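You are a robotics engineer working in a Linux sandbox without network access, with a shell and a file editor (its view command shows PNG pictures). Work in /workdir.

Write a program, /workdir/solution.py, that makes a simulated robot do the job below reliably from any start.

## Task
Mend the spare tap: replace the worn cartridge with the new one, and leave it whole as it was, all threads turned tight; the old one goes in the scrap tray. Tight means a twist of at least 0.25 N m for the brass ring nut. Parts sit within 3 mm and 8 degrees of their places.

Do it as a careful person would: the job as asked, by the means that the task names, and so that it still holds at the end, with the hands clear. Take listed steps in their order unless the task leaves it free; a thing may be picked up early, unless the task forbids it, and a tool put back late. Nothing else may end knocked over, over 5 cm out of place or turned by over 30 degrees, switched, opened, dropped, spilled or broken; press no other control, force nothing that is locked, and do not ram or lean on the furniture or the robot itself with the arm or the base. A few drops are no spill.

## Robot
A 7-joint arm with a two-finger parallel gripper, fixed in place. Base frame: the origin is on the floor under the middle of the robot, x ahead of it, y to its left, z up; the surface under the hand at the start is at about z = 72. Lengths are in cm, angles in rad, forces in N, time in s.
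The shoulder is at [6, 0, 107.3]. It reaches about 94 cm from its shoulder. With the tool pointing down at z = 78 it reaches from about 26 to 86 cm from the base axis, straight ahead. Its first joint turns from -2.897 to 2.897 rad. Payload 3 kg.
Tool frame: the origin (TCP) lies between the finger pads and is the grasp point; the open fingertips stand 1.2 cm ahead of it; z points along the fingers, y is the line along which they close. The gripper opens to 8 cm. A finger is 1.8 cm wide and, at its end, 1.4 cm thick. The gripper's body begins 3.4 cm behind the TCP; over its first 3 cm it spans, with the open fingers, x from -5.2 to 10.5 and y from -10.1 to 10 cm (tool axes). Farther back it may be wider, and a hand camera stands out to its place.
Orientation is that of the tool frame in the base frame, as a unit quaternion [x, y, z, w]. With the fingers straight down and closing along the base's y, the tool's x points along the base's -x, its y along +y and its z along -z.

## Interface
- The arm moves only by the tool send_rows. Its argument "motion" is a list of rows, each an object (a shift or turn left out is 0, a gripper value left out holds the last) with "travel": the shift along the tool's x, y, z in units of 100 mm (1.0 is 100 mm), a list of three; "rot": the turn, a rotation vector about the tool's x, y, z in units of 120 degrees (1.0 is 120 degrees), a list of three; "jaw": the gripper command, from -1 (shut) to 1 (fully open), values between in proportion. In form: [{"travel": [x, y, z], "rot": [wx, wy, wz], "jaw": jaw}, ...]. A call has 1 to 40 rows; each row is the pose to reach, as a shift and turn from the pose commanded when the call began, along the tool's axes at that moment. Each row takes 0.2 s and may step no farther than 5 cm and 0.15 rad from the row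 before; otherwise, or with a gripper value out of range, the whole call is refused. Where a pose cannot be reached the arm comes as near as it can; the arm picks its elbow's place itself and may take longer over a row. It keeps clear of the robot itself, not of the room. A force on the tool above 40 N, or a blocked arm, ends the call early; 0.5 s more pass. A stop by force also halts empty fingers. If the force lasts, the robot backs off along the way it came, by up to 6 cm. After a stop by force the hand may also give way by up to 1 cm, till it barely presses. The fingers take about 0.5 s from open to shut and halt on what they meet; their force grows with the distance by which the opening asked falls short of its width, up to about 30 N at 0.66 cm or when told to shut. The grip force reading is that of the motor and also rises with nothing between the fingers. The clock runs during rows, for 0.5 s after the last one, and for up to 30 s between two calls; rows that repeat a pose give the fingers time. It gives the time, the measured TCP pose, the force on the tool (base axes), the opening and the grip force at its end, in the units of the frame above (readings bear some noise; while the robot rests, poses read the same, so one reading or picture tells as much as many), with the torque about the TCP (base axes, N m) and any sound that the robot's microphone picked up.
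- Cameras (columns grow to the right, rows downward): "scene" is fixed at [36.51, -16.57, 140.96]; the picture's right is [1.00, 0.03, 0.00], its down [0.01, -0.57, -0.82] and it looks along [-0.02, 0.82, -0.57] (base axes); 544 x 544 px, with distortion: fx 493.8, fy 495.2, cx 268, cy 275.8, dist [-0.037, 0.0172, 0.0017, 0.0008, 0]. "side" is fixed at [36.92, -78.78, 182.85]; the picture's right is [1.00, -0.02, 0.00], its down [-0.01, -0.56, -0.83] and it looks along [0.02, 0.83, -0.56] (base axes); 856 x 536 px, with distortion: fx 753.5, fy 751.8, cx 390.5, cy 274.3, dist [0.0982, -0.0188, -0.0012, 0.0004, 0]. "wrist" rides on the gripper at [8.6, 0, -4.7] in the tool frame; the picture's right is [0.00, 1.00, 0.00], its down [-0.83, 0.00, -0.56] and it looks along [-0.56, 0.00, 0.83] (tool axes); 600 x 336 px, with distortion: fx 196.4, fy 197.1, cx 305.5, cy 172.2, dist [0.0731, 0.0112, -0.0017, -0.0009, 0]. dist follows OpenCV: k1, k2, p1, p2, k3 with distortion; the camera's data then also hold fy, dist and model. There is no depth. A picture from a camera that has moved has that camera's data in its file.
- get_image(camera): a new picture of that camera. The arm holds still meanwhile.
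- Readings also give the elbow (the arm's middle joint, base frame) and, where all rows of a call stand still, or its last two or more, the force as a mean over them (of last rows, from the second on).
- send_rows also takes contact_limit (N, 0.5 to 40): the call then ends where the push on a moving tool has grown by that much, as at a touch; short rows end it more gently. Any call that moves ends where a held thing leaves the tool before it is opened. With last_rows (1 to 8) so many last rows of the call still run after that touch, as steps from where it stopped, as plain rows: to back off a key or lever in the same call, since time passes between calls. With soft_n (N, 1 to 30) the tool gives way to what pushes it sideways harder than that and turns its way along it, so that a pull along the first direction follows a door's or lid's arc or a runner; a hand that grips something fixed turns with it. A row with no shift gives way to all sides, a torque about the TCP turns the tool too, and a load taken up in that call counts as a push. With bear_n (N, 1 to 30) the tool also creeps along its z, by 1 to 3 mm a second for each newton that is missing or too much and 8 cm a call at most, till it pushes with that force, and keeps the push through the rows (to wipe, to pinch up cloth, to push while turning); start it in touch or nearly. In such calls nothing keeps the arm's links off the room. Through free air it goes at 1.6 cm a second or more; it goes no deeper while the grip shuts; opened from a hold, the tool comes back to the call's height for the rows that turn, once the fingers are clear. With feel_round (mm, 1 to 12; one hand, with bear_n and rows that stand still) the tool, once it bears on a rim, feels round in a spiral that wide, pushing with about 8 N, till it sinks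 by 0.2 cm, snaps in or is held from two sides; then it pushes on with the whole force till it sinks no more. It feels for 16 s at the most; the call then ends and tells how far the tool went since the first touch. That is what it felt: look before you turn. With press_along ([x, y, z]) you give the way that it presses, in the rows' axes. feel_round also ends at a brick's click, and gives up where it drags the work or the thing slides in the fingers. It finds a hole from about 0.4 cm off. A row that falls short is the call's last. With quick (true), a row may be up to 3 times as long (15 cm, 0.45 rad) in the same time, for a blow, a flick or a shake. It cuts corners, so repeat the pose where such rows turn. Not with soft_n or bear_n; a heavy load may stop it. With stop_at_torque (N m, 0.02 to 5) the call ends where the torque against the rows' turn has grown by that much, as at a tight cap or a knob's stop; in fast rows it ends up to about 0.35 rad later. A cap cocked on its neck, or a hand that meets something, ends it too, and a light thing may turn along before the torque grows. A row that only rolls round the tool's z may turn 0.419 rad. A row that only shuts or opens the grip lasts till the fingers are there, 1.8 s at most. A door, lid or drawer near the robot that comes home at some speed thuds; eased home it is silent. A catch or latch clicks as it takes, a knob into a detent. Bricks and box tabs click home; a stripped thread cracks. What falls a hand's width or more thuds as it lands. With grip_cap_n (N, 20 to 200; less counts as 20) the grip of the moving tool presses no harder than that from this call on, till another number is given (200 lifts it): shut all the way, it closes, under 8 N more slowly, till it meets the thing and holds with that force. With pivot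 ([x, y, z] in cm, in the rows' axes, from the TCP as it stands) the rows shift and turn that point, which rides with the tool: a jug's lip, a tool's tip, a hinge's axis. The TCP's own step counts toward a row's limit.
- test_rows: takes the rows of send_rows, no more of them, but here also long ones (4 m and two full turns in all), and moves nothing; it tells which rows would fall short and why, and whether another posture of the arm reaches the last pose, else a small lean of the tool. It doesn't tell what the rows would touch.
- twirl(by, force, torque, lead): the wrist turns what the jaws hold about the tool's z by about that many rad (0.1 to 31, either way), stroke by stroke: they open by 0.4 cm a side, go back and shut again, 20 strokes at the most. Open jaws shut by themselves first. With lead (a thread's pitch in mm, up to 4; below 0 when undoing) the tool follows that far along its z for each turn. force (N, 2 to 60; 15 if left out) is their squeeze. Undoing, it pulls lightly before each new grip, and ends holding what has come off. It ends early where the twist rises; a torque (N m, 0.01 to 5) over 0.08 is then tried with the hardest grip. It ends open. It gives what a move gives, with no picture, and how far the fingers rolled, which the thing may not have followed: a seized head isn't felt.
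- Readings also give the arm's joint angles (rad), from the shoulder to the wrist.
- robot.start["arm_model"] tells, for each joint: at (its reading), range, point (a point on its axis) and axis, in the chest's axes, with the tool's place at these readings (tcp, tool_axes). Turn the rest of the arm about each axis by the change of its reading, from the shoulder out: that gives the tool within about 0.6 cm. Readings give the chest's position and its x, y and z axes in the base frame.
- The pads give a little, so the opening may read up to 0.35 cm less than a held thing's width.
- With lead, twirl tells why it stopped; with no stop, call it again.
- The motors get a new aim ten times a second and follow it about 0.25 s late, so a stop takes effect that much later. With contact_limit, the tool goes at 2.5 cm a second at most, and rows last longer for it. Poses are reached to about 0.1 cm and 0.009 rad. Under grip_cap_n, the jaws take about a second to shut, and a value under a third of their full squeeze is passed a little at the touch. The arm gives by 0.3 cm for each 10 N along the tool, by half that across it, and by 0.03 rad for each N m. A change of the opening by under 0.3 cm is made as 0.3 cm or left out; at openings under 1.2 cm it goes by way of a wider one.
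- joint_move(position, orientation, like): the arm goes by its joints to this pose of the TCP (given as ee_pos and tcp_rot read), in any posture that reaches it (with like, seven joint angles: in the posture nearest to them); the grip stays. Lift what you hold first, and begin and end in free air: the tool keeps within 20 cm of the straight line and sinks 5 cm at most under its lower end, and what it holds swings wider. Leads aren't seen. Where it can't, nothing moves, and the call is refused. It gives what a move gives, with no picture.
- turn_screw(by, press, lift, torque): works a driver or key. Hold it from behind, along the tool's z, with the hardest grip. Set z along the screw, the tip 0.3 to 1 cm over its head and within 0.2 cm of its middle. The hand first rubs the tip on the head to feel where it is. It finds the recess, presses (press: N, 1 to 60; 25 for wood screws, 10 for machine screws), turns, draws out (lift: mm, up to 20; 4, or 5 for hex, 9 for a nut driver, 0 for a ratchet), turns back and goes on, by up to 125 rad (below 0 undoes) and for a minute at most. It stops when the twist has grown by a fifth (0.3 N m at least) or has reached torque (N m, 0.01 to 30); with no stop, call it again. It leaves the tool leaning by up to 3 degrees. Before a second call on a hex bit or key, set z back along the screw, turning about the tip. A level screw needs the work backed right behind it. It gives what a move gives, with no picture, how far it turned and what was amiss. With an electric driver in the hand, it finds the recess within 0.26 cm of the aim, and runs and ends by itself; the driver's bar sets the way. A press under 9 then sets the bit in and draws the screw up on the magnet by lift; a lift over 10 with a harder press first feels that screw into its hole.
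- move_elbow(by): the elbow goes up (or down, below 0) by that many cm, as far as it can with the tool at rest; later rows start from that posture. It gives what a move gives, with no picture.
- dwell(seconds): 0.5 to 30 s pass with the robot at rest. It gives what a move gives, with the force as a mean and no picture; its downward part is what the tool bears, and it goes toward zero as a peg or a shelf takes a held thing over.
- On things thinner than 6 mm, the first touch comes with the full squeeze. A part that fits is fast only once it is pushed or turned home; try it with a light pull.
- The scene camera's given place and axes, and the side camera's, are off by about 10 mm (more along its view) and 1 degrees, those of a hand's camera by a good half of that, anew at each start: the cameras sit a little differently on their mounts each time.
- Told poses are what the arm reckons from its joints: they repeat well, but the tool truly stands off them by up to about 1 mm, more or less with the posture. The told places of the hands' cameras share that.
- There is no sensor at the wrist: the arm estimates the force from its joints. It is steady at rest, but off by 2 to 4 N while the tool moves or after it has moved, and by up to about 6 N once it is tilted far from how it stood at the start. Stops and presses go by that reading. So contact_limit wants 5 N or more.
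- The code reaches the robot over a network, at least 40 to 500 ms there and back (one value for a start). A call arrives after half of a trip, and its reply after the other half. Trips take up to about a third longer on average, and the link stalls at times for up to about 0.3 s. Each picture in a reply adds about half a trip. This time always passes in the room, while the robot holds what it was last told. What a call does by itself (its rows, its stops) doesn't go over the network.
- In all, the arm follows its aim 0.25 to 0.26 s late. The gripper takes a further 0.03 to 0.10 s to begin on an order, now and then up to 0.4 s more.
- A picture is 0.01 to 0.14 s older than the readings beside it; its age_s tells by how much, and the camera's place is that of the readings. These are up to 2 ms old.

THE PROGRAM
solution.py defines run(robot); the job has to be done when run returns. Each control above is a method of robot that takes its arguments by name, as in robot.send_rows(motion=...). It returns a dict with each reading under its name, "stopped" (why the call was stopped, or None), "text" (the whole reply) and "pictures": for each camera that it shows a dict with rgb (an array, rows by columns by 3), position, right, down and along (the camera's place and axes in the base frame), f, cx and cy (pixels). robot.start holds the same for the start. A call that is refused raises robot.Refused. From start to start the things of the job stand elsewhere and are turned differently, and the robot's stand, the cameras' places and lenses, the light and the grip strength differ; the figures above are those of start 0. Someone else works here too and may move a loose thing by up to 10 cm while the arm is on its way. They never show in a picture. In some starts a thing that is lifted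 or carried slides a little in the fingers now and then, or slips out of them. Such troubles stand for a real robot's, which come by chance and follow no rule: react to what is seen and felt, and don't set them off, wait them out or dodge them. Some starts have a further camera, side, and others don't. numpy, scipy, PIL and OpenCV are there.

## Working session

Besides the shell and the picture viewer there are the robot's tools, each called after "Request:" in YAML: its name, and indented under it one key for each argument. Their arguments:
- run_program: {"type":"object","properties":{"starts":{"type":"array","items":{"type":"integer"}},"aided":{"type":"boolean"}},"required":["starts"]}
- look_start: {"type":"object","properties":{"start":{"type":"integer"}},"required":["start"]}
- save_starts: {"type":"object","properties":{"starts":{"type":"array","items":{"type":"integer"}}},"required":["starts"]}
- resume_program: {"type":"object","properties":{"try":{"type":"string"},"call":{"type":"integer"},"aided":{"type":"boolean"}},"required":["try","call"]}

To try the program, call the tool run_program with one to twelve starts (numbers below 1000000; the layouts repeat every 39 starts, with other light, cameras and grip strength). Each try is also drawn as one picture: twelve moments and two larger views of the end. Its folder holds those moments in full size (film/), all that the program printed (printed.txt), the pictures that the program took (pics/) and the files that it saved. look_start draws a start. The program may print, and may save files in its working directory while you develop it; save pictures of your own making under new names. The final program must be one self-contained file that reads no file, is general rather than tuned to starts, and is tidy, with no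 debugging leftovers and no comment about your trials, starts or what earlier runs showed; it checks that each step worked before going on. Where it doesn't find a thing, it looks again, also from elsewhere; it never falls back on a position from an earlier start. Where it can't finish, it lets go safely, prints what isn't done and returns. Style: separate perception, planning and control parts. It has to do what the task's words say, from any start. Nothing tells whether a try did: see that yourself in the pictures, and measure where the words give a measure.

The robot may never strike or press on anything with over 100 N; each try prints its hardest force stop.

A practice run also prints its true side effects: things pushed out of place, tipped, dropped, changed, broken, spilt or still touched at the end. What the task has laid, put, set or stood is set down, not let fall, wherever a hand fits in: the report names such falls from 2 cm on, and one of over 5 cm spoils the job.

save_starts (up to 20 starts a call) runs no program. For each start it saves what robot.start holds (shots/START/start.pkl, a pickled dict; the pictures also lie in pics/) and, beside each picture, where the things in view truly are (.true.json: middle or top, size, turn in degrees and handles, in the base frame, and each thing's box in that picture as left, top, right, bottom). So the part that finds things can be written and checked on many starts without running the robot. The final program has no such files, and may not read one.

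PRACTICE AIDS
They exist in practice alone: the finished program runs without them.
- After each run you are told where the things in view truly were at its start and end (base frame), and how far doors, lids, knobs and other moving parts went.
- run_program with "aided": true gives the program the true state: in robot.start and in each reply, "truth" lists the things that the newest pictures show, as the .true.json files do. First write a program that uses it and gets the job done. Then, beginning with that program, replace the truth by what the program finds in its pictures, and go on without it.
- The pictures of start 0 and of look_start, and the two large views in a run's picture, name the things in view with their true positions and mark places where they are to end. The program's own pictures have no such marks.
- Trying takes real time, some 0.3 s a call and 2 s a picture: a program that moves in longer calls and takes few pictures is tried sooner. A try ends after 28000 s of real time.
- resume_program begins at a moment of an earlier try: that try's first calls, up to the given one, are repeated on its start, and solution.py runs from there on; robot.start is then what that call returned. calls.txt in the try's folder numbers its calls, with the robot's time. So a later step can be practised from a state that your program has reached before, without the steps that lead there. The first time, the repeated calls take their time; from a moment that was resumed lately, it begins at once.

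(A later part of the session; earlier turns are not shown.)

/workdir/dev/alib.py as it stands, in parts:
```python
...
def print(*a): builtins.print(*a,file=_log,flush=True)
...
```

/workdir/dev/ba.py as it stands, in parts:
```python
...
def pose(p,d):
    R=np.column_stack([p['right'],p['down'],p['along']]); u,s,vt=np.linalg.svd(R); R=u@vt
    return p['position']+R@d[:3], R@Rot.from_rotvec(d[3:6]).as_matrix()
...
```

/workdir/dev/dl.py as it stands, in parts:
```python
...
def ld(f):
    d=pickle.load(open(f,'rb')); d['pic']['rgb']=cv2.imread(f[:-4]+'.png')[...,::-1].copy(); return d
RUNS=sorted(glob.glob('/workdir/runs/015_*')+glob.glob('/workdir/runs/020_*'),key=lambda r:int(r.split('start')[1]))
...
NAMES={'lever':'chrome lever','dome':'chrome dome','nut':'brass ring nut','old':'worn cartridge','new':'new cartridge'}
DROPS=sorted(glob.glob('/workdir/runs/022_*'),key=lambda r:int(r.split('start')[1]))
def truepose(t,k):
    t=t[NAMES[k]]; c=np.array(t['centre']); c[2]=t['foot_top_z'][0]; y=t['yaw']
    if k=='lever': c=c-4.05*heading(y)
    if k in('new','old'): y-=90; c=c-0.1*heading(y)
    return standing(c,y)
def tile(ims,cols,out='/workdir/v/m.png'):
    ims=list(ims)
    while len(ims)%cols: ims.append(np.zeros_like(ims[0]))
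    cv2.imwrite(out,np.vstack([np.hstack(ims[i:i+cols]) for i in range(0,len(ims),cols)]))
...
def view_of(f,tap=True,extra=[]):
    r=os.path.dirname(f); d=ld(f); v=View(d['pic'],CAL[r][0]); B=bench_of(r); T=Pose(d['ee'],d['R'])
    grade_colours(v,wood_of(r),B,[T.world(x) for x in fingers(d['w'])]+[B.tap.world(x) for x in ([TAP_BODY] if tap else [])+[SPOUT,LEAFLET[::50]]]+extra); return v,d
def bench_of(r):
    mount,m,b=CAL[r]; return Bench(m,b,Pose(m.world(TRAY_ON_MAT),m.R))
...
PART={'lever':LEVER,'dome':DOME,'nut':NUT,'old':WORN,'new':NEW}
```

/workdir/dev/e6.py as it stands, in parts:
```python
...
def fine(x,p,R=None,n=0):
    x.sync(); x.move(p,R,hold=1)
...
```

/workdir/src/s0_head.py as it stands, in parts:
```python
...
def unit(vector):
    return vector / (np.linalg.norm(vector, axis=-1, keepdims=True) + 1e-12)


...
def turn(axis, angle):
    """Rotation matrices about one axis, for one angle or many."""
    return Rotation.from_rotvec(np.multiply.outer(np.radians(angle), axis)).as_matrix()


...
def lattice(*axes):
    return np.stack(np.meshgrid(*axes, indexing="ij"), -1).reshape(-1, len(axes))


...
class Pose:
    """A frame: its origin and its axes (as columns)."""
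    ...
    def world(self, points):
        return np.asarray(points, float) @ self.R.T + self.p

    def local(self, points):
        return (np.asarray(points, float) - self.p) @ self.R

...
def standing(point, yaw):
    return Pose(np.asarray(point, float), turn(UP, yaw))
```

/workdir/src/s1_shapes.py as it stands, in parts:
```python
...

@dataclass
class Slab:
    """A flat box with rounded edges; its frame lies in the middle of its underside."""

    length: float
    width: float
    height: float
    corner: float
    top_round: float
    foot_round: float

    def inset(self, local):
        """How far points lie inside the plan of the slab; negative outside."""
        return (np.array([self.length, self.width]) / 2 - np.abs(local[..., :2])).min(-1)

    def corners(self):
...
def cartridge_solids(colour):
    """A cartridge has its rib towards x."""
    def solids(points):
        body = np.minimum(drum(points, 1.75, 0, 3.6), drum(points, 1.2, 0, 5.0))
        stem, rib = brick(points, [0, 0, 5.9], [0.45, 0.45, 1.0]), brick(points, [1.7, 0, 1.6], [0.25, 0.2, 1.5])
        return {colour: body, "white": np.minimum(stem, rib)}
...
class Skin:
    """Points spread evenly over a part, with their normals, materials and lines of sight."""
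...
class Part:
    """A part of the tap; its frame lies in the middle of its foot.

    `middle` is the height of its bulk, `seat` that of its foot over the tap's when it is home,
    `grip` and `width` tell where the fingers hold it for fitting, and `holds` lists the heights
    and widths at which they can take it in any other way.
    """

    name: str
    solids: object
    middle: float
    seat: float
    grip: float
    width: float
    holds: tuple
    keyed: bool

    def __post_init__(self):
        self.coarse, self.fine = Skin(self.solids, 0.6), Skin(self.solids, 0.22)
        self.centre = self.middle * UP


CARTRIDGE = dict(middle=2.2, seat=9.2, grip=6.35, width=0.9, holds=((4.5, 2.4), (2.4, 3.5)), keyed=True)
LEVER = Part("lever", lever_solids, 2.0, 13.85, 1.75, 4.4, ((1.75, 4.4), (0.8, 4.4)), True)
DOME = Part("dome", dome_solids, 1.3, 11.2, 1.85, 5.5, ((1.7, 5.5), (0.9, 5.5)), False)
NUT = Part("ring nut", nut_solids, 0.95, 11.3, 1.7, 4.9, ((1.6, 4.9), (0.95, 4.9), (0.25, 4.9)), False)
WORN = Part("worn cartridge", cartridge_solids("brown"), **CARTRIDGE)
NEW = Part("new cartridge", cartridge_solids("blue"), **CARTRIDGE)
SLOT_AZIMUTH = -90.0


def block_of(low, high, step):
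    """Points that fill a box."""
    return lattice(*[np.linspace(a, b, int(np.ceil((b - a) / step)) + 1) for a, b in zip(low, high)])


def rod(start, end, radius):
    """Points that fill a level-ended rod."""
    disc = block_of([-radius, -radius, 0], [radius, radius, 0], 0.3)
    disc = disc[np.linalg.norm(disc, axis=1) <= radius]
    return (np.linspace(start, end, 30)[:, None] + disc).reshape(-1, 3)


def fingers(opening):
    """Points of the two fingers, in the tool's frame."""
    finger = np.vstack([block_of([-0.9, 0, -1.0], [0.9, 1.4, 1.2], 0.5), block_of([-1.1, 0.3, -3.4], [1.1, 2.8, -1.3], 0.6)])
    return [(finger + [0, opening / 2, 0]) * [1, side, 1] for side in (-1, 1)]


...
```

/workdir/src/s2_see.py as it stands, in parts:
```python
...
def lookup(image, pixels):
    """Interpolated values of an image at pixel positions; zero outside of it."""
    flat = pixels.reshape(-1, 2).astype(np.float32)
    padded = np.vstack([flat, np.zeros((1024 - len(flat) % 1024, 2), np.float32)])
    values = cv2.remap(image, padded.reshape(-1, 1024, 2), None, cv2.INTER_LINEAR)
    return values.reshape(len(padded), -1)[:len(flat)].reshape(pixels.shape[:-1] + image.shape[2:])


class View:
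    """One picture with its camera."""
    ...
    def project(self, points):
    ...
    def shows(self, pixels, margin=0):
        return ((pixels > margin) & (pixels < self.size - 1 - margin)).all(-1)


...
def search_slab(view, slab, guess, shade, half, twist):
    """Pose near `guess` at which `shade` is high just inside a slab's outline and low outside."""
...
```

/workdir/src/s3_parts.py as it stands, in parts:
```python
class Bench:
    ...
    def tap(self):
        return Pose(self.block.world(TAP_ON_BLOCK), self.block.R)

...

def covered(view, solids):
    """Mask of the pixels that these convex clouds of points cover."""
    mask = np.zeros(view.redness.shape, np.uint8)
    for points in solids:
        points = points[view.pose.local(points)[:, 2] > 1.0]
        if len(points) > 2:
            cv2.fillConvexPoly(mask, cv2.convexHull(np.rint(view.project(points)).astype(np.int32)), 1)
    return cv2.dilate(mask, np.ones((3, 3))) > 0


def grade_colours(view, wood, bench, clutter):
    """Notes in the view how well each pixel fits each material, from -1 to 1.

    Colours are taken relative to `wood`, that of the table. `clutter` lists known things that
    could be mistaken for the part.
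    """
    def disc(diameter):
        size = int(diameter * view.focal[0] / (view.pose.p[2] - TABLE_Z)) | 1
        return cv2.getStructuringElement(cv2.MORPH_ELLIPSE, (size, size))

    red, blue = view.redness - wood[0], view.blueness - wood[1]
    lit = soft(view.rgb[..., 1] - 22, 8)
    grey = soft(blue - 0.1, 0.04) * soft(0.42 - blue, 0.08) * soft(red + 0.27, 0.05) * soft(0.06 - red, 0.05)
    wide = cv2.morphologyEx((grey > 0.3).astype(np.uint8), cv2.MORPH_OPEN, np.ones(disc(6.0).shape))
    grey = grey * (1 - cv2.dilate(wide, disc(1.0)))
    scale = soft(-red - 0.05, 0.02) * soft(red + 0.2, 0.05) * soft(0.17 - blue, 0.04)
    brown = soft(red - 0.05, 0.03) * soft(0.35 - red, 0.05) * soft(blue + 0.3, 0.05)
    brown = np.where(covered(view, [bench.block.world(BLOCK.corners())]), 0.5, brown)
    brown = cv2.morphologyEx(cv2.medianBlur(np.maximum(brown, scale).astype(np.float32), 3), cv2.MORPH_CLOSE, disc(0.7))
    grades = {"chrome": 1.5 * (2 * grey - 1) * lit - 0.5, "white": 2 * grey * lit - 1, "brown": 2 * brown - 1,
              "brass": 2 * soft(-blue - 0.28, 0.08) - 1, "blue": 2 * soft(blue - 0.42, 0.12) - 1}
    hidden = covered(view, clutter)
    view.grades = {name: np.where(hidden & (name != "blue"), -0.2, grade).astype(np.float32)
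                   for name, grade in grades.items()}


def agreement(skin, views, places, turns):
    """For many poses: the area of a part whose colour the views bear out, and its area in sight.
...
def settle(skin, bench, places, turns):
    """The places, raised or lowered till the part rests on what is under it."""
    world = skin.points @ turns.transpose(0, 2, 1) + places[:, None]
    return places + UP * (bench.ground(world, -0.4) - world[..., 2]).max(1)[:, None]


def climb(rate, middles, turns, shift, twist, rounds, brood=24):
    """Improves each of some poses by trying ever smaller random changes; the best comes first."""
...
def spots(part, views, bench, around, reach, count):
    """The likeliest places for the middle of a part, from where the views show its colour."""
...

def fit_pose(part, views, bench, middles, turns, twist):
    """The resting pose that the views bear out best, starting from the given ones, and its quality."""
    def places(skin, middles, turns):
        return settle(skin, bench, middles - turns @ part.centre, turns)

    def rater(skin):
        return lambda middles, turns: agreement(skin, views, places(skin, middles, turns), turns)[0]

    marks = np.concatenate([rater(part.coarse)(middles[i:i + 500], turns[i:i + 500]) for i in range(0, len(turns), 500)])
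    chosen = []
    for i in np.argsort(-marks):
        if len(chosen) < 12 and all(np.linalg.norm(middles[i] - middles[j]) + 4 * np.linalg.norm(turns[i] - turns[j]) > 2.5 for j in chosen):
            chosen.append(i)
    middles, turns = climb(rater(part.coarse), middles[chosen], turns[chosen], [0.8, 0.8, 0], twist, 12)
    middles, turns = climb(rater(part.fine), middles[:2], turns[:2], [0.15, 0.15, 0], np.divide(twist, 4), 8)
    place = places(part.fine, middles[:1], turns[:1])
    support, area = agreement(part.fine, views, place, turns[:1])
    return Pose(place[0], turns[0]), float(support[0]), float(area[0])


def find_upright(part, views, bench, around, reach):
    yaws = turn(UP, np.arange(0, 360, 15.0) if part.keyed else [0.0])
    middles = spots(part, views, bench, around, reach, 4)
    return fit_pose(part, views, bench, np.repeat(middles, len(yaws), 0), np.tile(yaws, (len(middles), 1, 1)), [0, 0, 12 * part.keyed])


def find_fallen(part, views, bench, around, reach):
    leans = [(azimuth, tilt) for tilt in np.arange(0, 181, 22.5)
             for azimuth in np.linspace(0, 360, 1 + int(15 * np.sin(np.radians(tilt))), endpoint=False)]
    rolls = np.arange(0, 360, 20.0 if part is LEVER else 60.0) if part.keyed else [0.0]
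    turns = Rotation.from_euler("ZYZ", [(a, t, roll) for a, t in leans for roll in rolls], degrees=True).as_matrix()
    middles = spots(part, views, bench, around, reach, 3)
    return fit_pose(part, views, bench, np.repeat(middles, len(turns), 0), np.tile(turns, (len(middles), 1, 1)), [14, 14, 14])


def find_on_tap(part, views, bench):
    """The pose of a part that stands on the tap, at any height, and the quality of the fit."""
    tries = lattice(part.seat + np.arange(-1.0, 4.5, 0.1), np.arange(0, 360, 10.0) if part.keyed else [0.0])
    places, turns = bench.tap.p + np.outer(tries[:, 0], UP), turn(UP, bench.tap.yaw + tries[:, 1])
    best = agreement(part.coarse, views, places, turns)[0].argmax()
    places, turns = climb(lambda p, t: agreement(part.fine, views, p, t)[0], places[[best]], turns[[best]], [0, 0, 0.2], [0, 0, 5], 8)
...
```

```bash
cd /workdir && grep -h -A1 -E '^twirl' runs/015_*/log.txt runs/020_*/log.txt | cut -c1-420 | grep -v '^--' | sed -E "s/\{'name': 'brass ring nut', //" | head -60; grep -h -E '^(BEAR|FEEL|insert)' runs/020_start1[1-3]/log.txt | cut -c1-330; ls runs/020_start11; cat runs/020_start11/printed.txt | head
```

```text
twirl     t237 p[40.48 60.55 86.01] az 151.8 q7 1.54 el 126 F[-0.9 -0.8 -0.6] Tz 0.04 w 7.36 g 0 held [-0.18 -0.08  0.51] yaw 120 tilt 0  ['fingers rolled: 12.008', 'strokes: 5']
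'centre': [40.6, 60.4, 85.5], 'size': [4.9, 4.9, 1.9], 'yaw': -88.0, 'tilt': 0, 'foot_top_z': [84.5, 86.4]} tap yaw 0.0
twirl     t309 p[40.47 60.6  85.87] az 276.9 q7 -0.43 el 125 F[ 0.3  1.5 -0.5] Tz -0.07 w 7.33 g 0 held [-0.1  -0.04  0.67] yaw 257 tilt 0 the twist at the wrist rose to the torque asked fo ['fingers rolled: 11.03', 'strokes: 8']
'centre': [40.5, 60.7, 85.2], 'size': [4.9, 4.9, 1.9], 'yaw': 174.0, 'tilt': 0, 'foot_top_z': [84.3, 86.2]} tap yaw -6.0
twirl     t236 p[51.09 57.07 86.12] az 151.8 q7 1.41 el 124 F[ 0.3 -0.8 -1.8] Tz -0.13 w 7.14 g 0 held [-0.18 -0.1   0.62] yaw 137 tilt 0  ['fingers rolled: 12.008', 'strokes: 5']
'centre': [51.2, 56.9, 85.5], 'size': [4.9, 4.9, 1.9], 'yaw': -71.0, 'tilt': 0, 'foot_top_z': [84.5, 86.4]} tap yaw 0.0
twirl     t284 p[51.06 57.1  85.83] az 276.2 q7 -0.59 el 123 F[ 2.  -1.5  1.3] Tz -0.18 w 7.14 g 0 held [ 0.1  -0.03  0.63] yaw 329 tilt 0 the twist at the wrist rose to the torque asked fo ['fingers rolled: 6.877', 'strokes: 5']
'centre': [51.1, 57.0, 85.2], 'size': [4.9, 4.9, 1.9], 'yaw': -115.0, 'tilt': 0, 'foot_top_z': [84.3, 86.2]} tap yaw -1.0
twirl     t263 p[47.49 60.65 86.19] az 152.1 q7 1.42 el 123 F[0.1 0.3 0.4] Tz -0.02 w 7.11 g 0 held [-0.08  0.1   0.69] yaw 135 tilt 0  ['fingers rolled: 12.008', 'strokes: 5']
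'centre': [47.6, 60.7, 85.5], 'size': [4.9, 4.9, 1.9], 'yaw': -73.0, 'tilt': 0, 'foot_top_z': [84.5, 86.4]} tap yaw 0.0
twirl     t309 p[47.45 60.72 86.06] az 280.9 q7 -0.62 el 122 F[ 0.4 -0.3  0.9] Tz -0.05 w 7.07 g 0 held [ 0.03 -0.05  0.86] yaw 320 tilt 0 the twist at the wrist rose to the torque asked fo ['fingers rolled: 6.877', 'strokes: 5']
'centre': [47.5, 60.7, 85.2], 'size': [4.9, 4.9, 1.9], 'yaw': -119.0, 'tilt': 0, 'foot_top_z': [84.3, 86.2]} tap yaw 0.0
twirl     t215 p[44.12 64.03 86.07] az 152.2 q7 1.51 el 122 F[-0.6 -1.   1.7] Tz 0.06 w 7.11 g 0 held [-0.09  0.01  0.57] yaw 135 tilt 0  ['fingers rolled: 12.008', 'strokes: 5']
'centre': [44.2, 64.0, 85.5], 'size': [4.9, 4.9, 1.9], 'yaw': -73.0, 'tilt': 0, 'foot_top_z': [84.5, 86.4]} tap yaw 0.0
twirl     t263 p[44.14 64.04 85.9 ] az 309.9 q7 -1.03 el 120 F[-2.2 -1.8 -0.9] Tz -0.07 w 7.06 g 0 held [-0.   -0.09  0.7 ] yaw 289 tilt 0 the twist at the wrist rose to the torque asked fo ['fingers rolled: 7.627', 'strokes: 5']
'centre': [44.2, 64.1, 85.2], 'size': [4.9, 4.9, 1.9], 'yaw': -121.0, 'tilt': 0, 'foot_top_z': [84.3, 86.2]} tap yaw 0.0
twirl     t236 p[58.29 56.95 86.21] az 151.9 q7 1.29 el 118 F[-1.  -0.7  0.5] Tz 0.09 w 7.35 g 0 held [-0.04 -0.04  0.71] yaw 152 tilt 0  ['fingers rolled: 12.008', 'strokes: 5']
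'centre': [58.3, 56.9, 85.5], 'size': [4.9, 4.9, 1.9], 'yaw': -56.0, 'tilt': 0, 'foot_top_z': [84.5, 86.4]} tap yaw 0.0
twirl     t285 p[58.28 56.97 86.06] az 297.1 q7 -1.08 el 117 F[-0.3 -0.3  0. ] Tz 0.11 w 7.36 g 0 held [-0.06  0.06  0.86] yaw 319 tilt 0 the twist at the wrist rose to the torque asked fo ['fingers rolled: 7.784', 'strokes: 5']
'centre': [58.2, 57.0, 85.2], 'size': [4.9, 4.9, 1.9], 'yaw': -104.0, 'tilt': 0, 'foot_top_z': [84.3, 86.2]} tap yaw -1.0
twirl     t264 p[54.73 60.5  86.25] az 152.3 q7 1.36 el 118 F[ 0.5 -0.4 -0.4] Tz -0.05 w 7.35 g 0 held [-0.06  0.03  0.75] yaw 149 tilt 0  ['fingers rolled: 12.008', 'strokes: 5']
'centre': [54.8, 60.5, 85.5], 'size': [4.9, 4.9, 1.9], 'yaw': -59.0, 'tilt': 0, 'foot_top_z': [84.5, 86.4]} tap yaw 0.0
twirl     t311 p[54.7  60.55 86.01] az 330.9 q7 -1.57 el 116 F[ 1.5 -0.2  0. ] Tz -0.02 w 7.30 g 0 held [0.03 0.05 0.81] yaw 284 tilt 0 the twist at the wrist rose to the torque asked fo ['fingers rolled: 7.313', 'strokes: 5']
'centre': [54.7, 60.5, 85.2], 'size': [4.9, 4.9, 1.9], 'yaw': -105.0, 'tilt': 0, 'foot_top_z': [84.3, 86.2]} tap yaw 0.0
twirl     t233 p[51.15 49.84 86.25] az 152.1 q7 1.27 el 128 F[ 0.3 -0.6 -1. ] Tz -0.05 w 7.10 g 0 held [-0.07 -0.02  0.75] yaw 135 tilt 0  ['fingers rolled: 12.008', 'strokes: 5']
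'centre': [51.2, 49.8, 85.5], 'size': [4.9, 4.9, 1.9], 'yaw': -73.0, 'tilt': 0, 'foot_top_z': [84.5, 86.4]} tap yaw 0.0
twirl     t270 p[51.17 49.85 86.02] az 164.6 q7 1.10 el 128 F[ 0.4 -0.2 -1.3] Tz -0.02 w 7.13 g 0 held [-0.05 -0.05  0.82] yaw 76 tilt 0 the twist at the wrist rose to the torque asked fo ['fingers rolled: 6.318', 'strokes: 4']
'centre': [51.2, 49.8, 85.2], 'size': [4.9, 4.9, 1.9], 'yaw': -119.0, 'tilt': 0, 'foot_top_z': [84.3, 86.2]} tap yaw 0.0
twirl     t257 p[40.61 53.37 86.21] az 152.2 q7 1.46 el 130 F[ 2.  -1.8  0.7] Tz -0.09 w 7.34 g 0 held [-0.06  0.07  0.71] yaw 118 tilt 0  ['fingers rolled: 12.008', 'strokes: 5']
'centre': [40.7, 53.4, 85.5], 'size': [4.9, 4.9, 1.9], 'yaw': -90.0, 'tilt': 0, 'foot_top_z': [84.5, 86.4]} tap yaw 0.0
twirl     t304 p[40.63 53.4  86.06] az 265.5 q7 -0.32 el 130 F[ 1.9 -1.3  1.7] Tz 0.00 w 7.34 g 0 held [-0.11  0.04  0.86] yaw 318 tilt 0 the twist at the wrist rose to the torque asked fo ['fingers rolled: 7.034', 'strokes: 5']
'centre': [40.6, 53.5, 85.2], 'size': [4.9, 4.9, 1.9], 'yaw': -136.0, 'tilt': 0, 'foot_top_z': [84.3, 86.2]} tap yaw -1.0
insert    t162 p[40.58 60.47 88.47] az 134.8 q7 1.85 el 127 F[-0.6  0.6  2. ] Tz 0.10 w 0.82 g 37 held [-0.07 -0.16  2.77] yaw 180 tilt 0 stopped in row 12: the force on the tool changed b 
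BEAR      t164 p[40.61 60.51 88.46] az 134.7 q7 1.85 el 127 F[-1.7 -1.9 14.6] Tz -0.01 w 0.82 g 37 held [-0.07 -0.08  2.86] yaw 180 tilt 0  
insert    t193 p[40.6  60.42 86.51] az 299.7 q7 -0.84 el 125 F[-0.1  0.9  0.4] Tz 0.06 w 4.82 g 36 held [0.02 0.01 0.71] yaw 300 tilt 0 stopped in row 15: the force on the tool changed b 
insert    t354 p[40.48 60.86 85.92] az 219.2 q7 0.52 el 125 F[ 0.  -1.2  0.2] Tz -0.02 w 5.45 g 37 held [ 0.09 -0.14  0.32] yaw 90 tilt 0 stopped in row 16: the force on the tool changed b 
BEAR      t357 p[40.5  60.81 85.79] az 219.2 q7 0.52 el 125 F[ 0.1 -1.7 28. ] Tz -0.07 w 5.45 g 37 held [ 0.07 -0.09  0.29] yaw 90 tilt 0  ['heard: snap']
insert    t381 p[40.23 60.74 88.69] az 127.1 q7 1.90 el 127 F[-0.9 -1.5  0.2] Tz -0.05 w 4.39 g 37 held [-4.08  0.01 -0.4 ] yaw 181 tilt 0 stopped in row 10: the force on the tool changed b 
BEAR      t384 p[40.2  60.71 88.55] az 127.1 q7 1.90 el 127 F[-3.1 -4.4 30.8] Tz 0.02 w 4.39 g 36 held [-4.07  0.06 -0.46] yaw 181 tilt 0  ['heard: snap']
insert    t163 p[51.11 56.95 88.5 ] az 405.1 q7 -2.67 el 121 F[0.2 1.  1.7] Tz -0.03 w 0.82 g 44 held [-0.04  0.19  2.8 ] yaw 271 tilt 0 stopped in row 12: the force on the tool changed b 
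BEAR      t166 p[51.13 56.97 88.47] az 405.0 q7 -2.67 el 121 F[-1.4 -1.1 14.3] Tz -0.03 w 0.82 g 43 held [-0.08  0.19  2.87] yaw 271 tilt 0  
insert    t191 p[51.25 56.87 86.47] az 299.9 q7 -0.94 el 122 F[ 1.5 -0.7  1. ] Tz 0.02 w 4.72 g 43 held [-0.05  0.03  0.67] yaw 318 tilt 0 stopped in row 15: the force on the tool changed b 
insert    t327 p[50.97 57.22 85.94] az 223.1 q7 0.29 el 123 F[ 0.  -2.   0.5] Tz 0.00 w 5.42 g 42 held [-0.08 -0.1   0.34] yaw 90 tilt 0 stopped in row 16: the force on the tool changed b 
BEAR      t329 p[50.94 57.21 85.8 ] az 222.7 q7 0.29 el 123 F[-2.6 -4.  29.7] Tz -0.04 w 5.42 g 42 held [-0.04 -0.19  0.3 ] yaw 89 tilt 0  ['heard: snap']
insert    t352 p[51.12 57.16 88.69] az 132.9 q7 1.76 el 124 F[-1.2 -0.7 -0.1] Tz -0.14 w 4.37 g 43 held [-4.06  0.02 -0.41] yaw 180 tilt 0 stopped in row 10: the force on the tool changed b ['stops so far: 1, the hardest at 40 N']
BEAR      t355 p[51.11 57.18 88.53] az 132.9 q7 1.76 el 124 F[-1.9 -2.7 28.7] Tz -0.18 w 4.37 g 43 held [-4.08  0.02 -0.47] yaw 180 tilt 0  ['heard: snap', 'stops so far: 1, the hardest at 40 N']
calls.txt
film
film.png
log.txt
p00_survey.pkl
p00_survey.png
p01_survey.pkl
p01_survey.png
p02_survey.pkl
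p02_survey.png
p03_survey.pkl
p03_survey.png
p04_survey.pkl
p04_survey.png
p05_lever_on_tap.pkl
p05_lever_on_tap.png
p06_lever_lifted.pkl
p06_lever_lifted.png
p07_lost.pkl
p07_lost.png
p08_lost.pkl
p08_lost.png
pics
printed.txt
solution.pygrep: runs/015_*/log.txt: No such file or directory
```

```bash
cd /workdir && python - <<'E'
import re
s=open('src/s1_shapes.py').read()
s=s.replace('''    `grip` and `width` tell where the fingers hold it for fitting, and `holds` lists the heights
    and widths at which they can take it in any other way.
    """

    name: str
    solids: object
    middle: float
    seat: float
    grip: float
    width: float
    holds: tuple
    keyed: bool

    def __post_init__(self):
        self.coarse, self.fine = Skin(self.solids, 0.6), Skin(self.solids, 0.22)
        self.centre = self.middle * UP


CARTRIDGE = dict(middle=2.2, seat=9.2, grip=6.35, width=0.9, holds=((4.5, 2.4), (2.4, 3.5)), keyed=True)
LEVER = Part("lever", lever_solids, 2.0, 13.85, 1.75, 4.4, ((1.75, 4.4), (0.8, 4.4)), True)
DOME = Part("dome", dome_solids, 1.3, 11.2, 1.85, 5.5, ((1.7, 5.5), (0.9, 5.5)), False)
NUT = Part("ring nut", nut_solids, 0.95, 11.3, 1.7, 4.9, ((1.6, 4.9), (0.95, 4.9), (0.25, 4.9)), False)
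WORN = Part("worn cartridge", cartridge_solids("brown"), **CARTRIDGE)
NEW = Part("new cartridge", cartridge_solids("blue"), **CARTRIDGE)
SLOT_AZIMUTH = -90.0
''','''    and `key` the azimuth that it must have on the tap, if any. `hold` is the height and width at
    which the fingers take it for fitting, from one of its `sides`; `other_holds` serve to move it.
    Let go, it rights itself from a tilt of up to `steady`.
    """

    name: str
    solids: object
    middle: float
    seat: float
    key: object
    hold: tuple
    sides: range
    other_holds: tuple
    steady: float

    def __post_init__(self):
        self.coarse, self.fine = Skin(self.solids, 0.6), Skin(self.solids, 0.22)
        self.centre = self.middle * UP
        self.radius = np.linalg.norm(self.fine.points - self.centre, axis=1).max()
        self.keyed = self.key is not None

    def distance(self, points):
        return np.min(list(self.solids(points).values()), 0)


CARTRIDGE = dict(middle=2.2, seat=9.2, key=-90.0, hold=(6.35, 0.9), sides=range(0, 360, 90),
                 other_holds=((2.4, 3.5), (4.4, 2.4)), steady=12.0)
WORN = Part("worn cartridge", cartridge_solids("brown"), **CARTRIDGE)
NEW = Part("new cartridge", cartridge_solids("blue"), **CARTRIDGE)
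NUT = Part("ring nut", nut_solids, middle=0.95, seat=11.3, key=None, hold=(1.7, 4.9), sides=range(0, 360, 15),
           other_holds=((1.6, 4.9), (0.95, 4.9), (0.25, 4.9)), steady=35.0)
DOME = Part("dome", dome_solids, middle=1.3, seat=11.2, key=None, hold=(1.85, 5.5), sides=range(0, 360, 15),
            other_holds=((1.7, 5.5), (0.85, 5.5)), steady=35.0)
LEVER = Part("lever", lever_solids, middle=2.0, seat=13.85, key=0.0, hold=(1.75, 4.4), sides=range(0, 360, 180),
             other_holds=((1.75, 4.4), (0.8, 4.4)), steady=25.0)
''')
s=s[:s.index('def fingers(opening)')]+'''def shell_of(low, high, step):
    """Points on the faces of a box."""
    points = block_of(low, high, step)
    return points[(np.isclose(points, low) | np.isclose(points, high)).any(1)]


FINGER = np.vstack([shell_of([-0.9, 0, -1.0], [0.9, 1.4, 1.2], 0.5), shell_of([-1.1, 0.3, -3.4], [1.1, 2.8, -1.3], 0.6)])
PALM = np.vstack([shell_of([-3.2, -10.1, -9], [3.2, 10.1, -3.4], 1.0), shell_of([-5.25, -6, -9], [10.5, 6, -4.5], 1.0),
                  block_of([3.2, -6, -3.4], [7.8, 6, -3.4], 1.0), shell_of([-5.2, -5.2, -28], [5.2, 5.2, -9], 1.8)])


def fingers(opening):
    """Points of each of the two fingers, in the tool's frame."""
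    return [(FINGER + [0, opening / 2, 0]) * [1, side, 1] for side in (-1, 1)]


def hand(*openings):
    """Points of the whole hand with the fingers at each of these openings, in the tool's frame."""
    return np.vstack([PALM] + [finger for opening in openings for finger in fingers(opening)])


TAP_BODY = rod([0, 0, 4.5], [0, 0, 12.6], 2.9)
TAP_TOP = rod([0, 0, 12.6], [0, 0, 18.0], 2.9)
SPOUT = np.vstack([rod([2, 0, 8.3], [16, 0, 11.8], 1.3), rod([2, 0, 6.1], [16, 0, 8.0], 1.3)])
LEAFLET = block_of([-32, 0, 0], [34, 26, 0], 0.3)
LEAFLET = LEAFLET + [0, 13, 0] + np.outer(np.minimum(2.0 * LEAFLET[:, 1], 28), UP)
'''
s=s.replace('''    `middle` is the height of its bulk, `seat` that of its foot over the tap's when it is home,
''','''    `middle` is the height of its bulk, `seat` that of its foot over the tap's when it is home,
''')
open('src/s1_shapes.py','w').write(s)

s=open('src/s3_parts.py').read()
s=s.replace('"chrome": 1.5 * (2 * grey - 1) * lit - 0.5,','"chrome": (2 * grey - 1) * lit,')
s=s[:s.index('def fit_pose(')]+'''def fit_pose(part, views, bench, middles, turns, twist):
    """The resting pose that the views bear out best, starting from the given ones.

    A dome looks much the same from both ends, so it pays for surface that isn't borne out.
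    """
    def places(skin, middles, turns):
        return settle(skin, bench, middles - turns @ part.centre, turns)

    def rater(skin):
        def rate(middles, turns):
            support, area = agreement(skin, views, places(skin, middles, turns), turns)
            return support - area / 3 if part is DOME else support
        return rate

    rough, exact = rater(part.coarse), rater(part.fine)
    marks = np.concatenate([rough(middles[i:i + 500], turns[i:i + 500]) for i in range(0, len(turns), 500)])
    chosen = []
    for i in np.argsort(-marks):
        apart = np.linalg.norm(middles[chosen] - middles[i], axis=1)
        apart += 4 * np.linalg.norm(turns[chosen] - turns[i], axis=(1, 2))
        if len(chosen) < 12 and (apart > 2.5).all():
            chosen.append(i)
    middles, turns = climb(rough, middles[chosen], turns[chosen], [0.8, 0.8, 0], twist, 12)
    middles, turns = climb(exact, middles[:2], turns[:2], [0.15, 0.15, 0], np.divide(twist, 4), 8)
    place = places(part.fine, middles[:1], turns[:1])
    support, area = agreement(part.fine, views, place, turns[:1])
    return Sighting(Pose(place[0], turns[0]), exact(middles[:1], turns[:1])[0], support[0], area[0])


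def find_among(part, views, bench, middles, turns, twist):
    """Fits a part, starting from every one of these middles with every one of these turns."""
    return fit_pose(part, views, bench, np.repeat(middles, len(turns), 0), np.tile(turns, (len(middles), 1, 1)), twist)


def find_upright(part, views, bench, around, reach):
    yaws = turn(UP, np.arange(0, 360, 15.0) if part.keyed else [0.0])
    return find_among(part, views, bench, spots(part, views, bench, around, reach, 4), yaws, [0, 0, 12 * part.keyed])


def find_fallen(part, views, bench, around, reach):
    leans = [(azimuth, tilt) for tilt in np.arange(0, 181, 22.5)
             for azimuth in np.linspace(0, 360, 1 + int(15 * np.sin(np.radians(tilt))), endpoint=False)]
    rolls = np.arange(0, 360, 20.0 if part is LEVER else 60.0) if part.keyed else [0.0]
    turns = Rotation.from_euler("ZYZ", [(*lean, roll) for lean in leans for roll in rolls], degrees=True)
    return find_among(part, views, bench, spots(part, views, bench, around, reach, 3), turns.as_matrix(), [14, 14, 14])


def find_part(part, views, bench, around, reach):
    """A part in any attitude; it is taken to stand upright unless the views speak against that."""
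    upright, fallen = (find(part, views, bench, around, reach) for find in (find_upright, find_fallen))
    if fallen.pose.tilt < 10 or upright.mark > fallen.mark - 0.08 * abs(fallen.mark):
        return upright
    return fallen


def find_again(part, view, bench, pose):
    """A part near the pose that it is thought to have."""
    return fit_pose(part, [view], bench, pose.world([part.centre]), pose.R[None], [0, 0, 6 * (part is LEVER)])


def find_rib(views, foot):
    """Azimuth of the pale rib on the upright blue cartridge, or None if no view shows it."""
    azimuths = np.arange(0, 360, 2.0)
    out = turn(UP, azimuths)[:, :, 0]
    points = foot + 1.9 * out[:, None] + np.outer(np.linspace(0.7, 2.9, 8), UP)
    pale = weight = 0.0
    for view in views:
        pixels = view.project(points)
        colour = lookup(view.rgb, pixels)
        bright = np.log(colour[..., 0] + 6).mean(1)
        facing = np.maximum(out @ unit(view.pose.p - foot - 2 * UP) - 0.1, 0) * view.shows(pixels).all(1)
        pale = pale + facing * (bright - np.maximum(np.roll(bright, 10), np.roll(bright, -10)))
        weight = weight + facing
    pale = gaussian_filter1d(pale / (weight + 0.05), 1.5, mode="wrap")
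    return azimuths[pale.argmax()] if pale.max() > 0.33 else None
'''
s=s.replace('''def covered(view, solids):''','''@dataclass
class Sighting:
    """A pose fitted to views, with its mark, the area that they bear out and the area in sight."""

    pose: Pose
    mark: float
    support: float
    area: float

    @property
    def credible(self):
        return self.support > max(0.3 * self.area, 2.0)


def covered(view, solids):''')
open('src/s3_parts.py','w').write(s)
E
cd dev && cat > t15.py <<'E'
# presence / absence and upright-vs-fallen statistics
from dl import *
for r in DROPS[int(sys.argv[1])::2]:
    B=bench_of(r)
    for k in PART:
        fs=sorted(glob.glob(r+'/p*_%s_look.pkl'%k))
        if not fs: continue
        V,D=zip(*[view_of(f,extra=[B.tap.world(TAP_TOP)]) for f in fs[:3]]); t=D[0]['truth'][NAMES[k]]; c=np.array(t['centre'])
        if c[2]>85: continue
        t0=time.time(); U=find_upright(PART[k],V,B,c,10); F=find_fallen(PART[k],V,B,c,10); P=F.pose
        e=P.world({'lever':[4.05,0,2.15],'dome':[0,0,1.3],'nut':[0,0,.95]}.get(k,[0,0,3.45]))-c
        bad=abs(P.tilt-t['tilt'])>10 or abs(e).max()>.5
        print(r[-7:],'%-5s tilt %3d vs %3d'%(k,P.tilt,t['tilt']),e,'F mark %.1f s %.1f q %.2f | U mark %.1f s %.1f q %.2f  %.1fs'%(F.mark,F.support,F.support/F.area,U.mark,U.support,U.support/U.area,time.time()-t0),'BAD'*int(bad),flush=True)
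E
(OMP_NUM_THREADS=1 python t15.py 0 > /tmp/a.txt 2>&1 & OMP_NUM_THREADS=1 python t15.py 1 > /tmp/b.txt 2>&1; wait); cat /tmp/a.txt /tmp/b.txt | sort -k2,2 -k6,6n
```

```text
_start0 dome  tilt   0 vs   0 [0.08 0.04 0.01] F mark 7.7 s 12.3 q 0.89 | U mark 7.6 s 12.2 q 0.88  3.3s 
_start3 dome  tilt   0 vs   0 [ 0.   -0.02  0.01] F mark 7.7 s 12.3 q 0.89 | U mark 7.7 s 12.3 q 0.89  4.7s 
_start9 dome  tilt   0 vs   0 [ 0.12 -0.01  0.01] F mark 7.2 s 12.0 q 0.84 | U mark 7.1 s 11.8 q 0.83  3.3s 
start20 dome  tilt  19 vs  18 [-0.12  0.06  0.01] F mark 7.1 s 11.5 q 0.86 | U mark 6.0 s 10.7 q 0.75  3.6s 
_start7 dome  tilt  25 vs  30 [-0.1   0.05 -0.17] F mark 7.2 s 11.4 q 0.90 | U mark 4.5 s 9.3 q 0.65  3.5s 
start13 dome  tilt 105 vs 110 [0.15 0.21 0.04] F mark 6.0 s 11.3 q 0.71 | U mark -2.2 s 2.6 q 0.18  2.5s 
_start2 dome  tilt 177 vs 180 [0.06 0.14 0.05] F mark 9.6 s 16.2 q 0.82 | U mark 5.7 s 10.4 q 0.74  2.4s 
_start8 dome  tilt 179 vs 180 [ 0.01  0.   -0.02] F mark 10.2 s 16.6 q 0.86 | U mark 5.7 s 10.3 q 0.75  3.6s 
start22 dome  tilt 176 vs 180 [0.07 0.09 0.07] F mark 10.5 s 17.2 q 0.86 | U mark 7.0 s 11.7 q 0.82  3.6s 
start29 dome  tilt 179 vs 180 [-0.09 -0.   -0.01] F mark 9.9 s 16.4 q 0.84 | U mark 5.7 s 10.4 q 0.75  3.4s 
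_start0 lever tilt   0 vs   0 [ 0.14 -0.2  -0.02] F mark 21.6 s 21.6 q 0.84 | U mark 21.6 s 21.6 q 0.84  4.7s 
start13 lever tilt   0 vs   0 [-0.17  0.29 -0.07] F mark 22.3 s 22.3 q 0.86 | U mark 22.3 s 22.3 q 0.86  5.7s 
start22 lever tilt   2 vs   0 [ 0.12 -0.02 -0.12] F mark 21.4 s 21.4 q 0.83 | U mark 21.3 s 21.3 q 0.83  7.3s 
_start2 lever tilt  20 vs  23 [-0.03 -0.08  0.16] F mark 22.4 s 22.4 q 0.87 | U mark 18.3 s 18.3 q 0.68  5.6s 
_start9 lever tilt  20 vs  23 [-0.08 -0.21  0.17] F mark 21.0 s 21.0 q 0.84 | U mark 15.9 s 15.9 q 0.61  7.1s 
_start3 lever tilt  88 vs  90 [0.02 0.19 0.05] F mark 9.7 s 9.7 q 0.77 | U mark 1.8 s 1.8 q 0.07  5.0s 
start29 lever tilt  88 vs  90 [-0.11 -0.06  0.05] F mark 10.8 s 10.8 q 0.86 | U mark 6.3 s 6.3 q 0.24  5.8s 
start20 lever tilt 154 vs 147 [-0.05  0.03 -0.13] F mark 21.9 s 21.9 q 0.82 | U mark 17.3 s 17.3 q 0.64  7.2s 
_start7 lever tilt 163 vs 162 [0.11 0.05 0.03] F mark 24.0 s 24.0 q 0.88 | U mark 15.1 s 15.1 q 0.59  5.7s 
_start9 new   tilt   0 vs   0 [ 0.15 -0.05 -0.03] F mark 10.3 s 10.3 q 0.76 | U mark 10.3 s 10.3 q 0.75  3.5s 
_start3 new   tilt  63 vs  62 [-0.03 -0.07 -0.05] F mark 17.6 s 17.6 q 0.80 | U mark 5.0 s 5.0 q 0.35  2.4s 
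_start0 new   tilt  91 vs  90 [0.03 0.03 0.05] F mark 19.2 s 19.2 q 0.87 | U mark 5.4 s 5.4 q 0.38  2.4s 
_start7 new   tilt  88 vs  90 [-0.19 -0.12  0.07] F mark 17.6 s 17.6 q 0.79 | U mark 3.9 s 3.9 q 0.27  3.5s 
_start8 new   tilt  91 vs  90 [ 0.05 -0.02  0.05] F mark 16.8 s 16.8 q 0.75 | U mark 3.9 s 3.9 q 0.26  2.5s 
start13 new   tilt  88 vs  90 [ 0.19  0.24 -0.09] F mark 18.9 s 18.9 q 0.82 | U mark 4.4 s 4.4 q 0.30  3.5s 
start20 new   tilt  91 vs  90 [-0.14  0.08  0.05] F mark 16.9 s 16.9 q 0.76 | U mark 4.1 s 4.1 q 0.27  3.0s 
start22 new   tilt  90 vs  90 [-0.02  0.15 -0.05] F mark 17.7 s 17.7 q 0.79 | U mark 3.7 s 3.7 q 0.25  3.1s 
start29 new   tilt  90 vs  90 [-0.21 -0.05  0.05] F mark 16.8 s 16.8 q 0.78 | U mark 4.6 s 4.6 q 0.31  2.6s 
_start0 nut   tilt   0 vs   0 [ 0.02  0.05 -0.04] F mark 10.4 s 10.4 q 0.74 | U mark 10.4 s 10.4 q 0.74  1.5s 
_start9 nut   tilt   0 vs   0 [-0.07 -0.11 -0.02] F mark 11.4 s 11.4 q 0.81 | U mark 11.4 s 11.4 q 0.81  2.4s 
start13 nut   tilt   0 vs   0 [-0.06  0.16 -0.04] F mark 11.6 s 11.6 q 0.83 | U mark 11.5 s 11.5 q 0.83  1.9s 
start20 nut   tilt   4 vs   0 [-0.09 -0.06  0.14] F mark 12.2 s 12.2 q 0.87 | U mark 12.0 s 12.0 q 0.86  2.4s 
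_start7 nut   tilt   9 vs  13 [ 0.08  0.06 -0.17] F mark 12.0 s 12.0 q 0.84 | U mark 11.5 s 11.5 q 0.81  2.4s 
_start3 nut   tilt 143 vs 139 [ 0.09  0.05 -0.1 ] F mark 14.5 s 14.5 q 0.88 | U mark 11.3 s 11.3 q 0.81  2.0s 
_start2 nut   tilt 178 vs 180 [0.11 0.09 0.  ] F mark 12.7 s 12.7 q 0.82 | U mark 9.9 s 9.9 q 0.71  1.6s 
_start8 nut   tilt 179 vs 180 [-0.    0.01 -0.04] F mark 12.0 s 12.0 q 0.78 | U mark 8.8 s 8.8 q 0.62  2.4s 
start22 nut   tilt 177 vs 180 [ 0.1  -0.02  0.05] F mark 12.7 s 12.7 q 0.81 | U mark 9.8 s 9.8 q 0.70  3.2s 
start29 nut   tilt 177 vs 180 [0.01 0.   0.05] F mark 12.7 s 12.7 q 0.81 | U mark 9.7 s 9.7 q 0.69  2.4s 
start20 old   tilt   5 vs   0 [-0.26  0.22  0.11] F mark 2.4 s 2.4 q 0.16 | U mark 2.2 s 2.2 q 0.15  3.5s 
start13 old   tilt  65 vs  63 [-0.05  0.18  0.01] F mark 12.4 s 12.4 q 0.56 | U mark 1.8 s 1.8 q 0.13  3.4s 
_start2 old   tilt  86 vs  83 [ 0.14  0.13 -0.34] F mark 13.8 s 13.8 q 0.63 | U mark 4.4 s 4.4 q 0.33  2.2s 
_start0 old   tilt  90 vs  90 [ 0.14  0.05 -0.15] F mark 14.3 s 14.3 q 0.63 | U mark 2.1 s 2.1 q 0.14  2.2s 
_start3 old   tilt  90 vs  90 [ 0.08  0.08 -0.05] F mark 16.2 s 16.2 q 0.70 | U mark 2.4 s 2.4 q 0.17  3.4s 
_start7 old   tilt  91 vs  90 [-0.08 -0.03  0.05] F mark 13.1 s 13.1 q 0.57 | U mark 1.9 s 1.9 q 0.13  3.4s 
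_start8 old   tilt  91 vs  90 [-0.07  0.09 -0.05] F mark 16.1 s 16.1 q 0.69 | U mark 2.2 s 2.2 q 0.15  3.5s 
_start9 old   tilt  93 vs  90 [-0.06 -0.15 -0.04] F mark 12.9 s 12.9 q 0.62 | U mark 2.1 s 2.1 q 0.14  2.7s 
start22 old   tilt  92 vs  90 [0.   0.01 0.05] F mark 12.5 s 12.5 q 0.59 | U mark 1.6 s 1.6 q 0.11  3.7s 
start29 old   tilt  89 vs  90 [-0.06  0.02 -0.14] F mark 15.5 s 15.5 q 0.67 | U mark 2.7 s 2.7 q 0.19  3.1s 
```

```bash
cd /workdir/dev && cat > t16.py <<'E'
# absence statistics
from dl import *
for r in DROPS[int(sys.argv[1])::2]:
    B=bench_of(r)
    for kk in ('dome','old','new'):
        fs=sorted(glob.glob(r+'/p*_%s_look.pkl'%kk))
        if not fs: continue
        T=ld(fs[0])['truth']; c=ld(fs[0])['ee']
        for k in PART:
            t=T.get(NAMES[k])
            if t and t['centre'][2]<82 and np.hypot(*(np.array(t['centre'])-c)[:2])<22: continue
            extra=[B.tap.world(TAP_TOP)]
            for o in PART:
                if o!=k and NAMES[o] in T:
                    x=T[NAMES[o]]; ce=np.array(x['centre'])
                    if o=='lever': extra.append(standing(ce,x['yaw']).world(lattice([-6.5,6.5],[-2.4,2.4],[-2.3,2.3])))
                    else: extra.append(ce+unit(lattice(*[[-1,0,1.]]*3))*(3 if o in('nut','dome') else 4))
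            V,D=zip(*[view_of(f,extra=extra) for f in fs[:3]])
            F=find_part(PART[k],V,B,c,12)
            print(r[-7:],'%-5s in %-5s tilt %3d'%(k,kk,F.pose.tilt),B.tap.local(F.pose.p),'s %.1f q %.2f'%(F.support,F.support/F.area),flush=True)
E
(OMP_NUM_THREADS=1 python t16.py 0 > /tmp/a.txt 2>&1 & OMP_NUM_THREADS=1 python t16.py 1 > /tmp/b.txt 2>&1; wait); cat /tmp/a.txt /tmp/b.txt | awk '{print $NF, $0}' | sort -k3,3 -k1,1gr | awk '{c[$3]++; if(c[$3]<=5) print}'
cat > t17.py <<'E'
from dl import *
for r in RUNS:
    B=bench_of(r)
    for f in sorted(glob.glob(r+'/p*old_parked.pkl')):
        v,d=view_of(f); T=truepose(d['truth'],'old'); S=find_again(WORN,v,B,T)
        tr,fit=search_slab(View(ld(r+'/p00_survey.pkl')['pic'],CAL[r][0]),TRAY,B.tray,View(ld(r+'/p00_survey.pkl')['pic'],CAL[r][0]).red,4,12)
        print(r[-7:],S.pose.p-T.p,'s %.1f q %.2f'%(S.support,S.support/S.area),'tray',tr.p-d['truth']['floor']['top'],B.tray.p-d['truth']['floor']['top'],'%.1f %.2f'%(tr.yaw+45,fit))
E
OMP_NUM_THREADS=1 python t17.py
```

```text
-0.14 _start8 dome  in old   tilt  89 [  1.01 -21.65   1.75] s -0.9 q -0.14
-0.15 _start0 dome  in new   tilt  89 [9.26 6.09 6.8 ] s -0.9 q -0.15
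-0.18 start13 dome  in new   tilt  89 [15.93 -3.22  3.11] s -1.1 q -0.18
-0.00 start13 lever in new   tilt 112 [10.69  1.05 15.13] s -0.0 q -0.00
-0.02 start20 lever in new   tilt 113 [  7.8  -36.96   1.99] s -0.1 q -0.02
-0.05 _start9 lever in new   tilt  94 [ 2.75 -0.51 15.03] s -0.2 q -0.05
-0.06 _start0 lever in dome  tilt  93 [-18.85   2.55  10.48] s -0.3 q -0.06
-0.06 start22 lever in dome  tilt 157 [-0.56  1.45 11.84] s -0.5 q -0.06
0.73 _start2 new   in new   tilt 109 [-11.19 -11.8    1.84] s 15.6 q 0.73
0.21 start20 new   in old   tilt 111 [-18.16  -3.53   2.96] s 4.5 q 0.21
-0.25 _start3 new   in dome  tilt   0 [2.45 3.83 4.51] s -5.5 q -0.25
-0.26 _start8 new   in old   tilt   0 [5.58 4.42 4.51] s -5.6 q -0.26
-0.27 _start7 new   in old   tilt   0 [-6.41  3.37  4.51] s -6.0 q -0.27
-0.08 _start9 nut   in dome  tilt   0 [11.13  1.4   4.51] s -1.1 q -0.08
-0.11 _start0 nut   in dome  tilt  47 [-14.09  -3.5    1.78] s -1.1 q -0.11
-0.11 _start2 nut   in dome  tilt  37 [-0.55 -1.15  5.96] s -1.1 q -0.11
-0.11 _start9 nut   in new   tilt  53 [-15.93  15.36   0.94] s -1.2 q -0.11
-0.11 _start9 nut   in old   tilt  49 [-13.35 -23.74   0.84] s -1.2 q -0.11
-0.01 _start3 old   in dome  tilt 113 [ 6.51 -7.43  7.67] s -0.2 q -0.01
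-0.02 _start2 old   in dome  tilt 114 [ 2.37 -7.95  7.76] s -0.3 q -0.02
-0.03 start20 old   in dome  tilt 110 [ 4.72 -4.85  7.42] s -0.5 q -0.03
-0.04 _start7 old   in dome  tilt 102 [ 5.46 -5.32  6.99] s -0.8 q -0.04
-0.04 start13 old   in dome  tilt 114 [ 4.44 -4.2   7.81] s -0.6 q -0.04
_start1 [0.22 0.33 0.01] s 6.1 q 0.37 tray [-0.47  0.2  -0.4 ] [-0.07  0.1  -0.4 ] -0.0 0.50
_start3 [0.06 0.12 0.01] s 11.4 q 0.74 tray [ 0.43 -0.22 -0.4 ] [ 0.03  0.08 -0.4 ] -0.4 0.67
_start4 [0.18 0.36 0.01] s 7.2 q 0.43 tray [-0.09  0.53 -0.4 ] [ 0.01  0.23 -0.4 ] 1.3 0.51
_start5 [0.13 0.01 0.01] s 10.6 q 0.65 tray [-0.12  0.12 -0.4 ] [ 0.08 -0.08 -0.4 ] -0.6 0.66
_start6 [-0.    0.19  0.01] s 7.8 q 0.48 tray [-0.33  0.06 -0.4 ] [-0.33 -0.14 -0.4 ] 0.8 0.56
_start7 [0.12 0.1  0.01] s 11.8 q 0.72 tray [ 0.51 -0.29 -0.4 ] [ 0.01  0.01 -0.4 ] 2.5 0.50
_start8 [0.09 0.11 0.01] s 10.3 q 0.64 tray [-0.17  0.09 -0.4 ] [-0.07 -0.11 -0.4 ] -0.2 0.57
_start9 [ 0.05 -0.    0.01] s 11.1 q 0.69 tray [ 0.04  0.03 -0.4 ] [ 0.04 -0.17 -0.4 ] -0.9 0.60
start12 [0.09 0.21 0.01] s 10.9 q 0.67 tray [-0.04  0.48 -0.4 ] [ 0.06  0.18 -0.4 ] 0.7 0.56
start13 [0.13 0.31 0.01] s 7.5 q 0.48 tray [-0.28  0.42 -0.4 ] [ 0.02  0.22 -0.4 ] 1.1 0.51
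start14 [0.15 0.18 0.01] s 12.4 q 0.78 tray [ 0.2   0.21 -0.4 ] [ 0.2   0.01 -0.4 ] -0.4 0.63
start15 [0.01 0.05 0.01] s 9.8 q 0.61 tray [-0.22  0.13 -0.4 ] [-0.02 -0.17 -0.4 ] 1.4 0.55
start16 [-0.    0.05  0.01] s 6.8 q 0.42 tray [-0.37  0.22 -0.4 ] [-0.17  0.02 -0.4 ] 1.1 0.53
start17 [0.12 0.21 0.01] s 8.3 q 0.53 tray [ 0.01  0.19 -0.4 ] [ 0.11 -0.01 -0.4 ] -0.3 0.56
start18 [0.09 0.05 0.01] s 11.4 q 0.75 tray [-0.02  0.16 -0.4 ] [-0.02 -0.04 -0.4 ] -1.9 0.56
```

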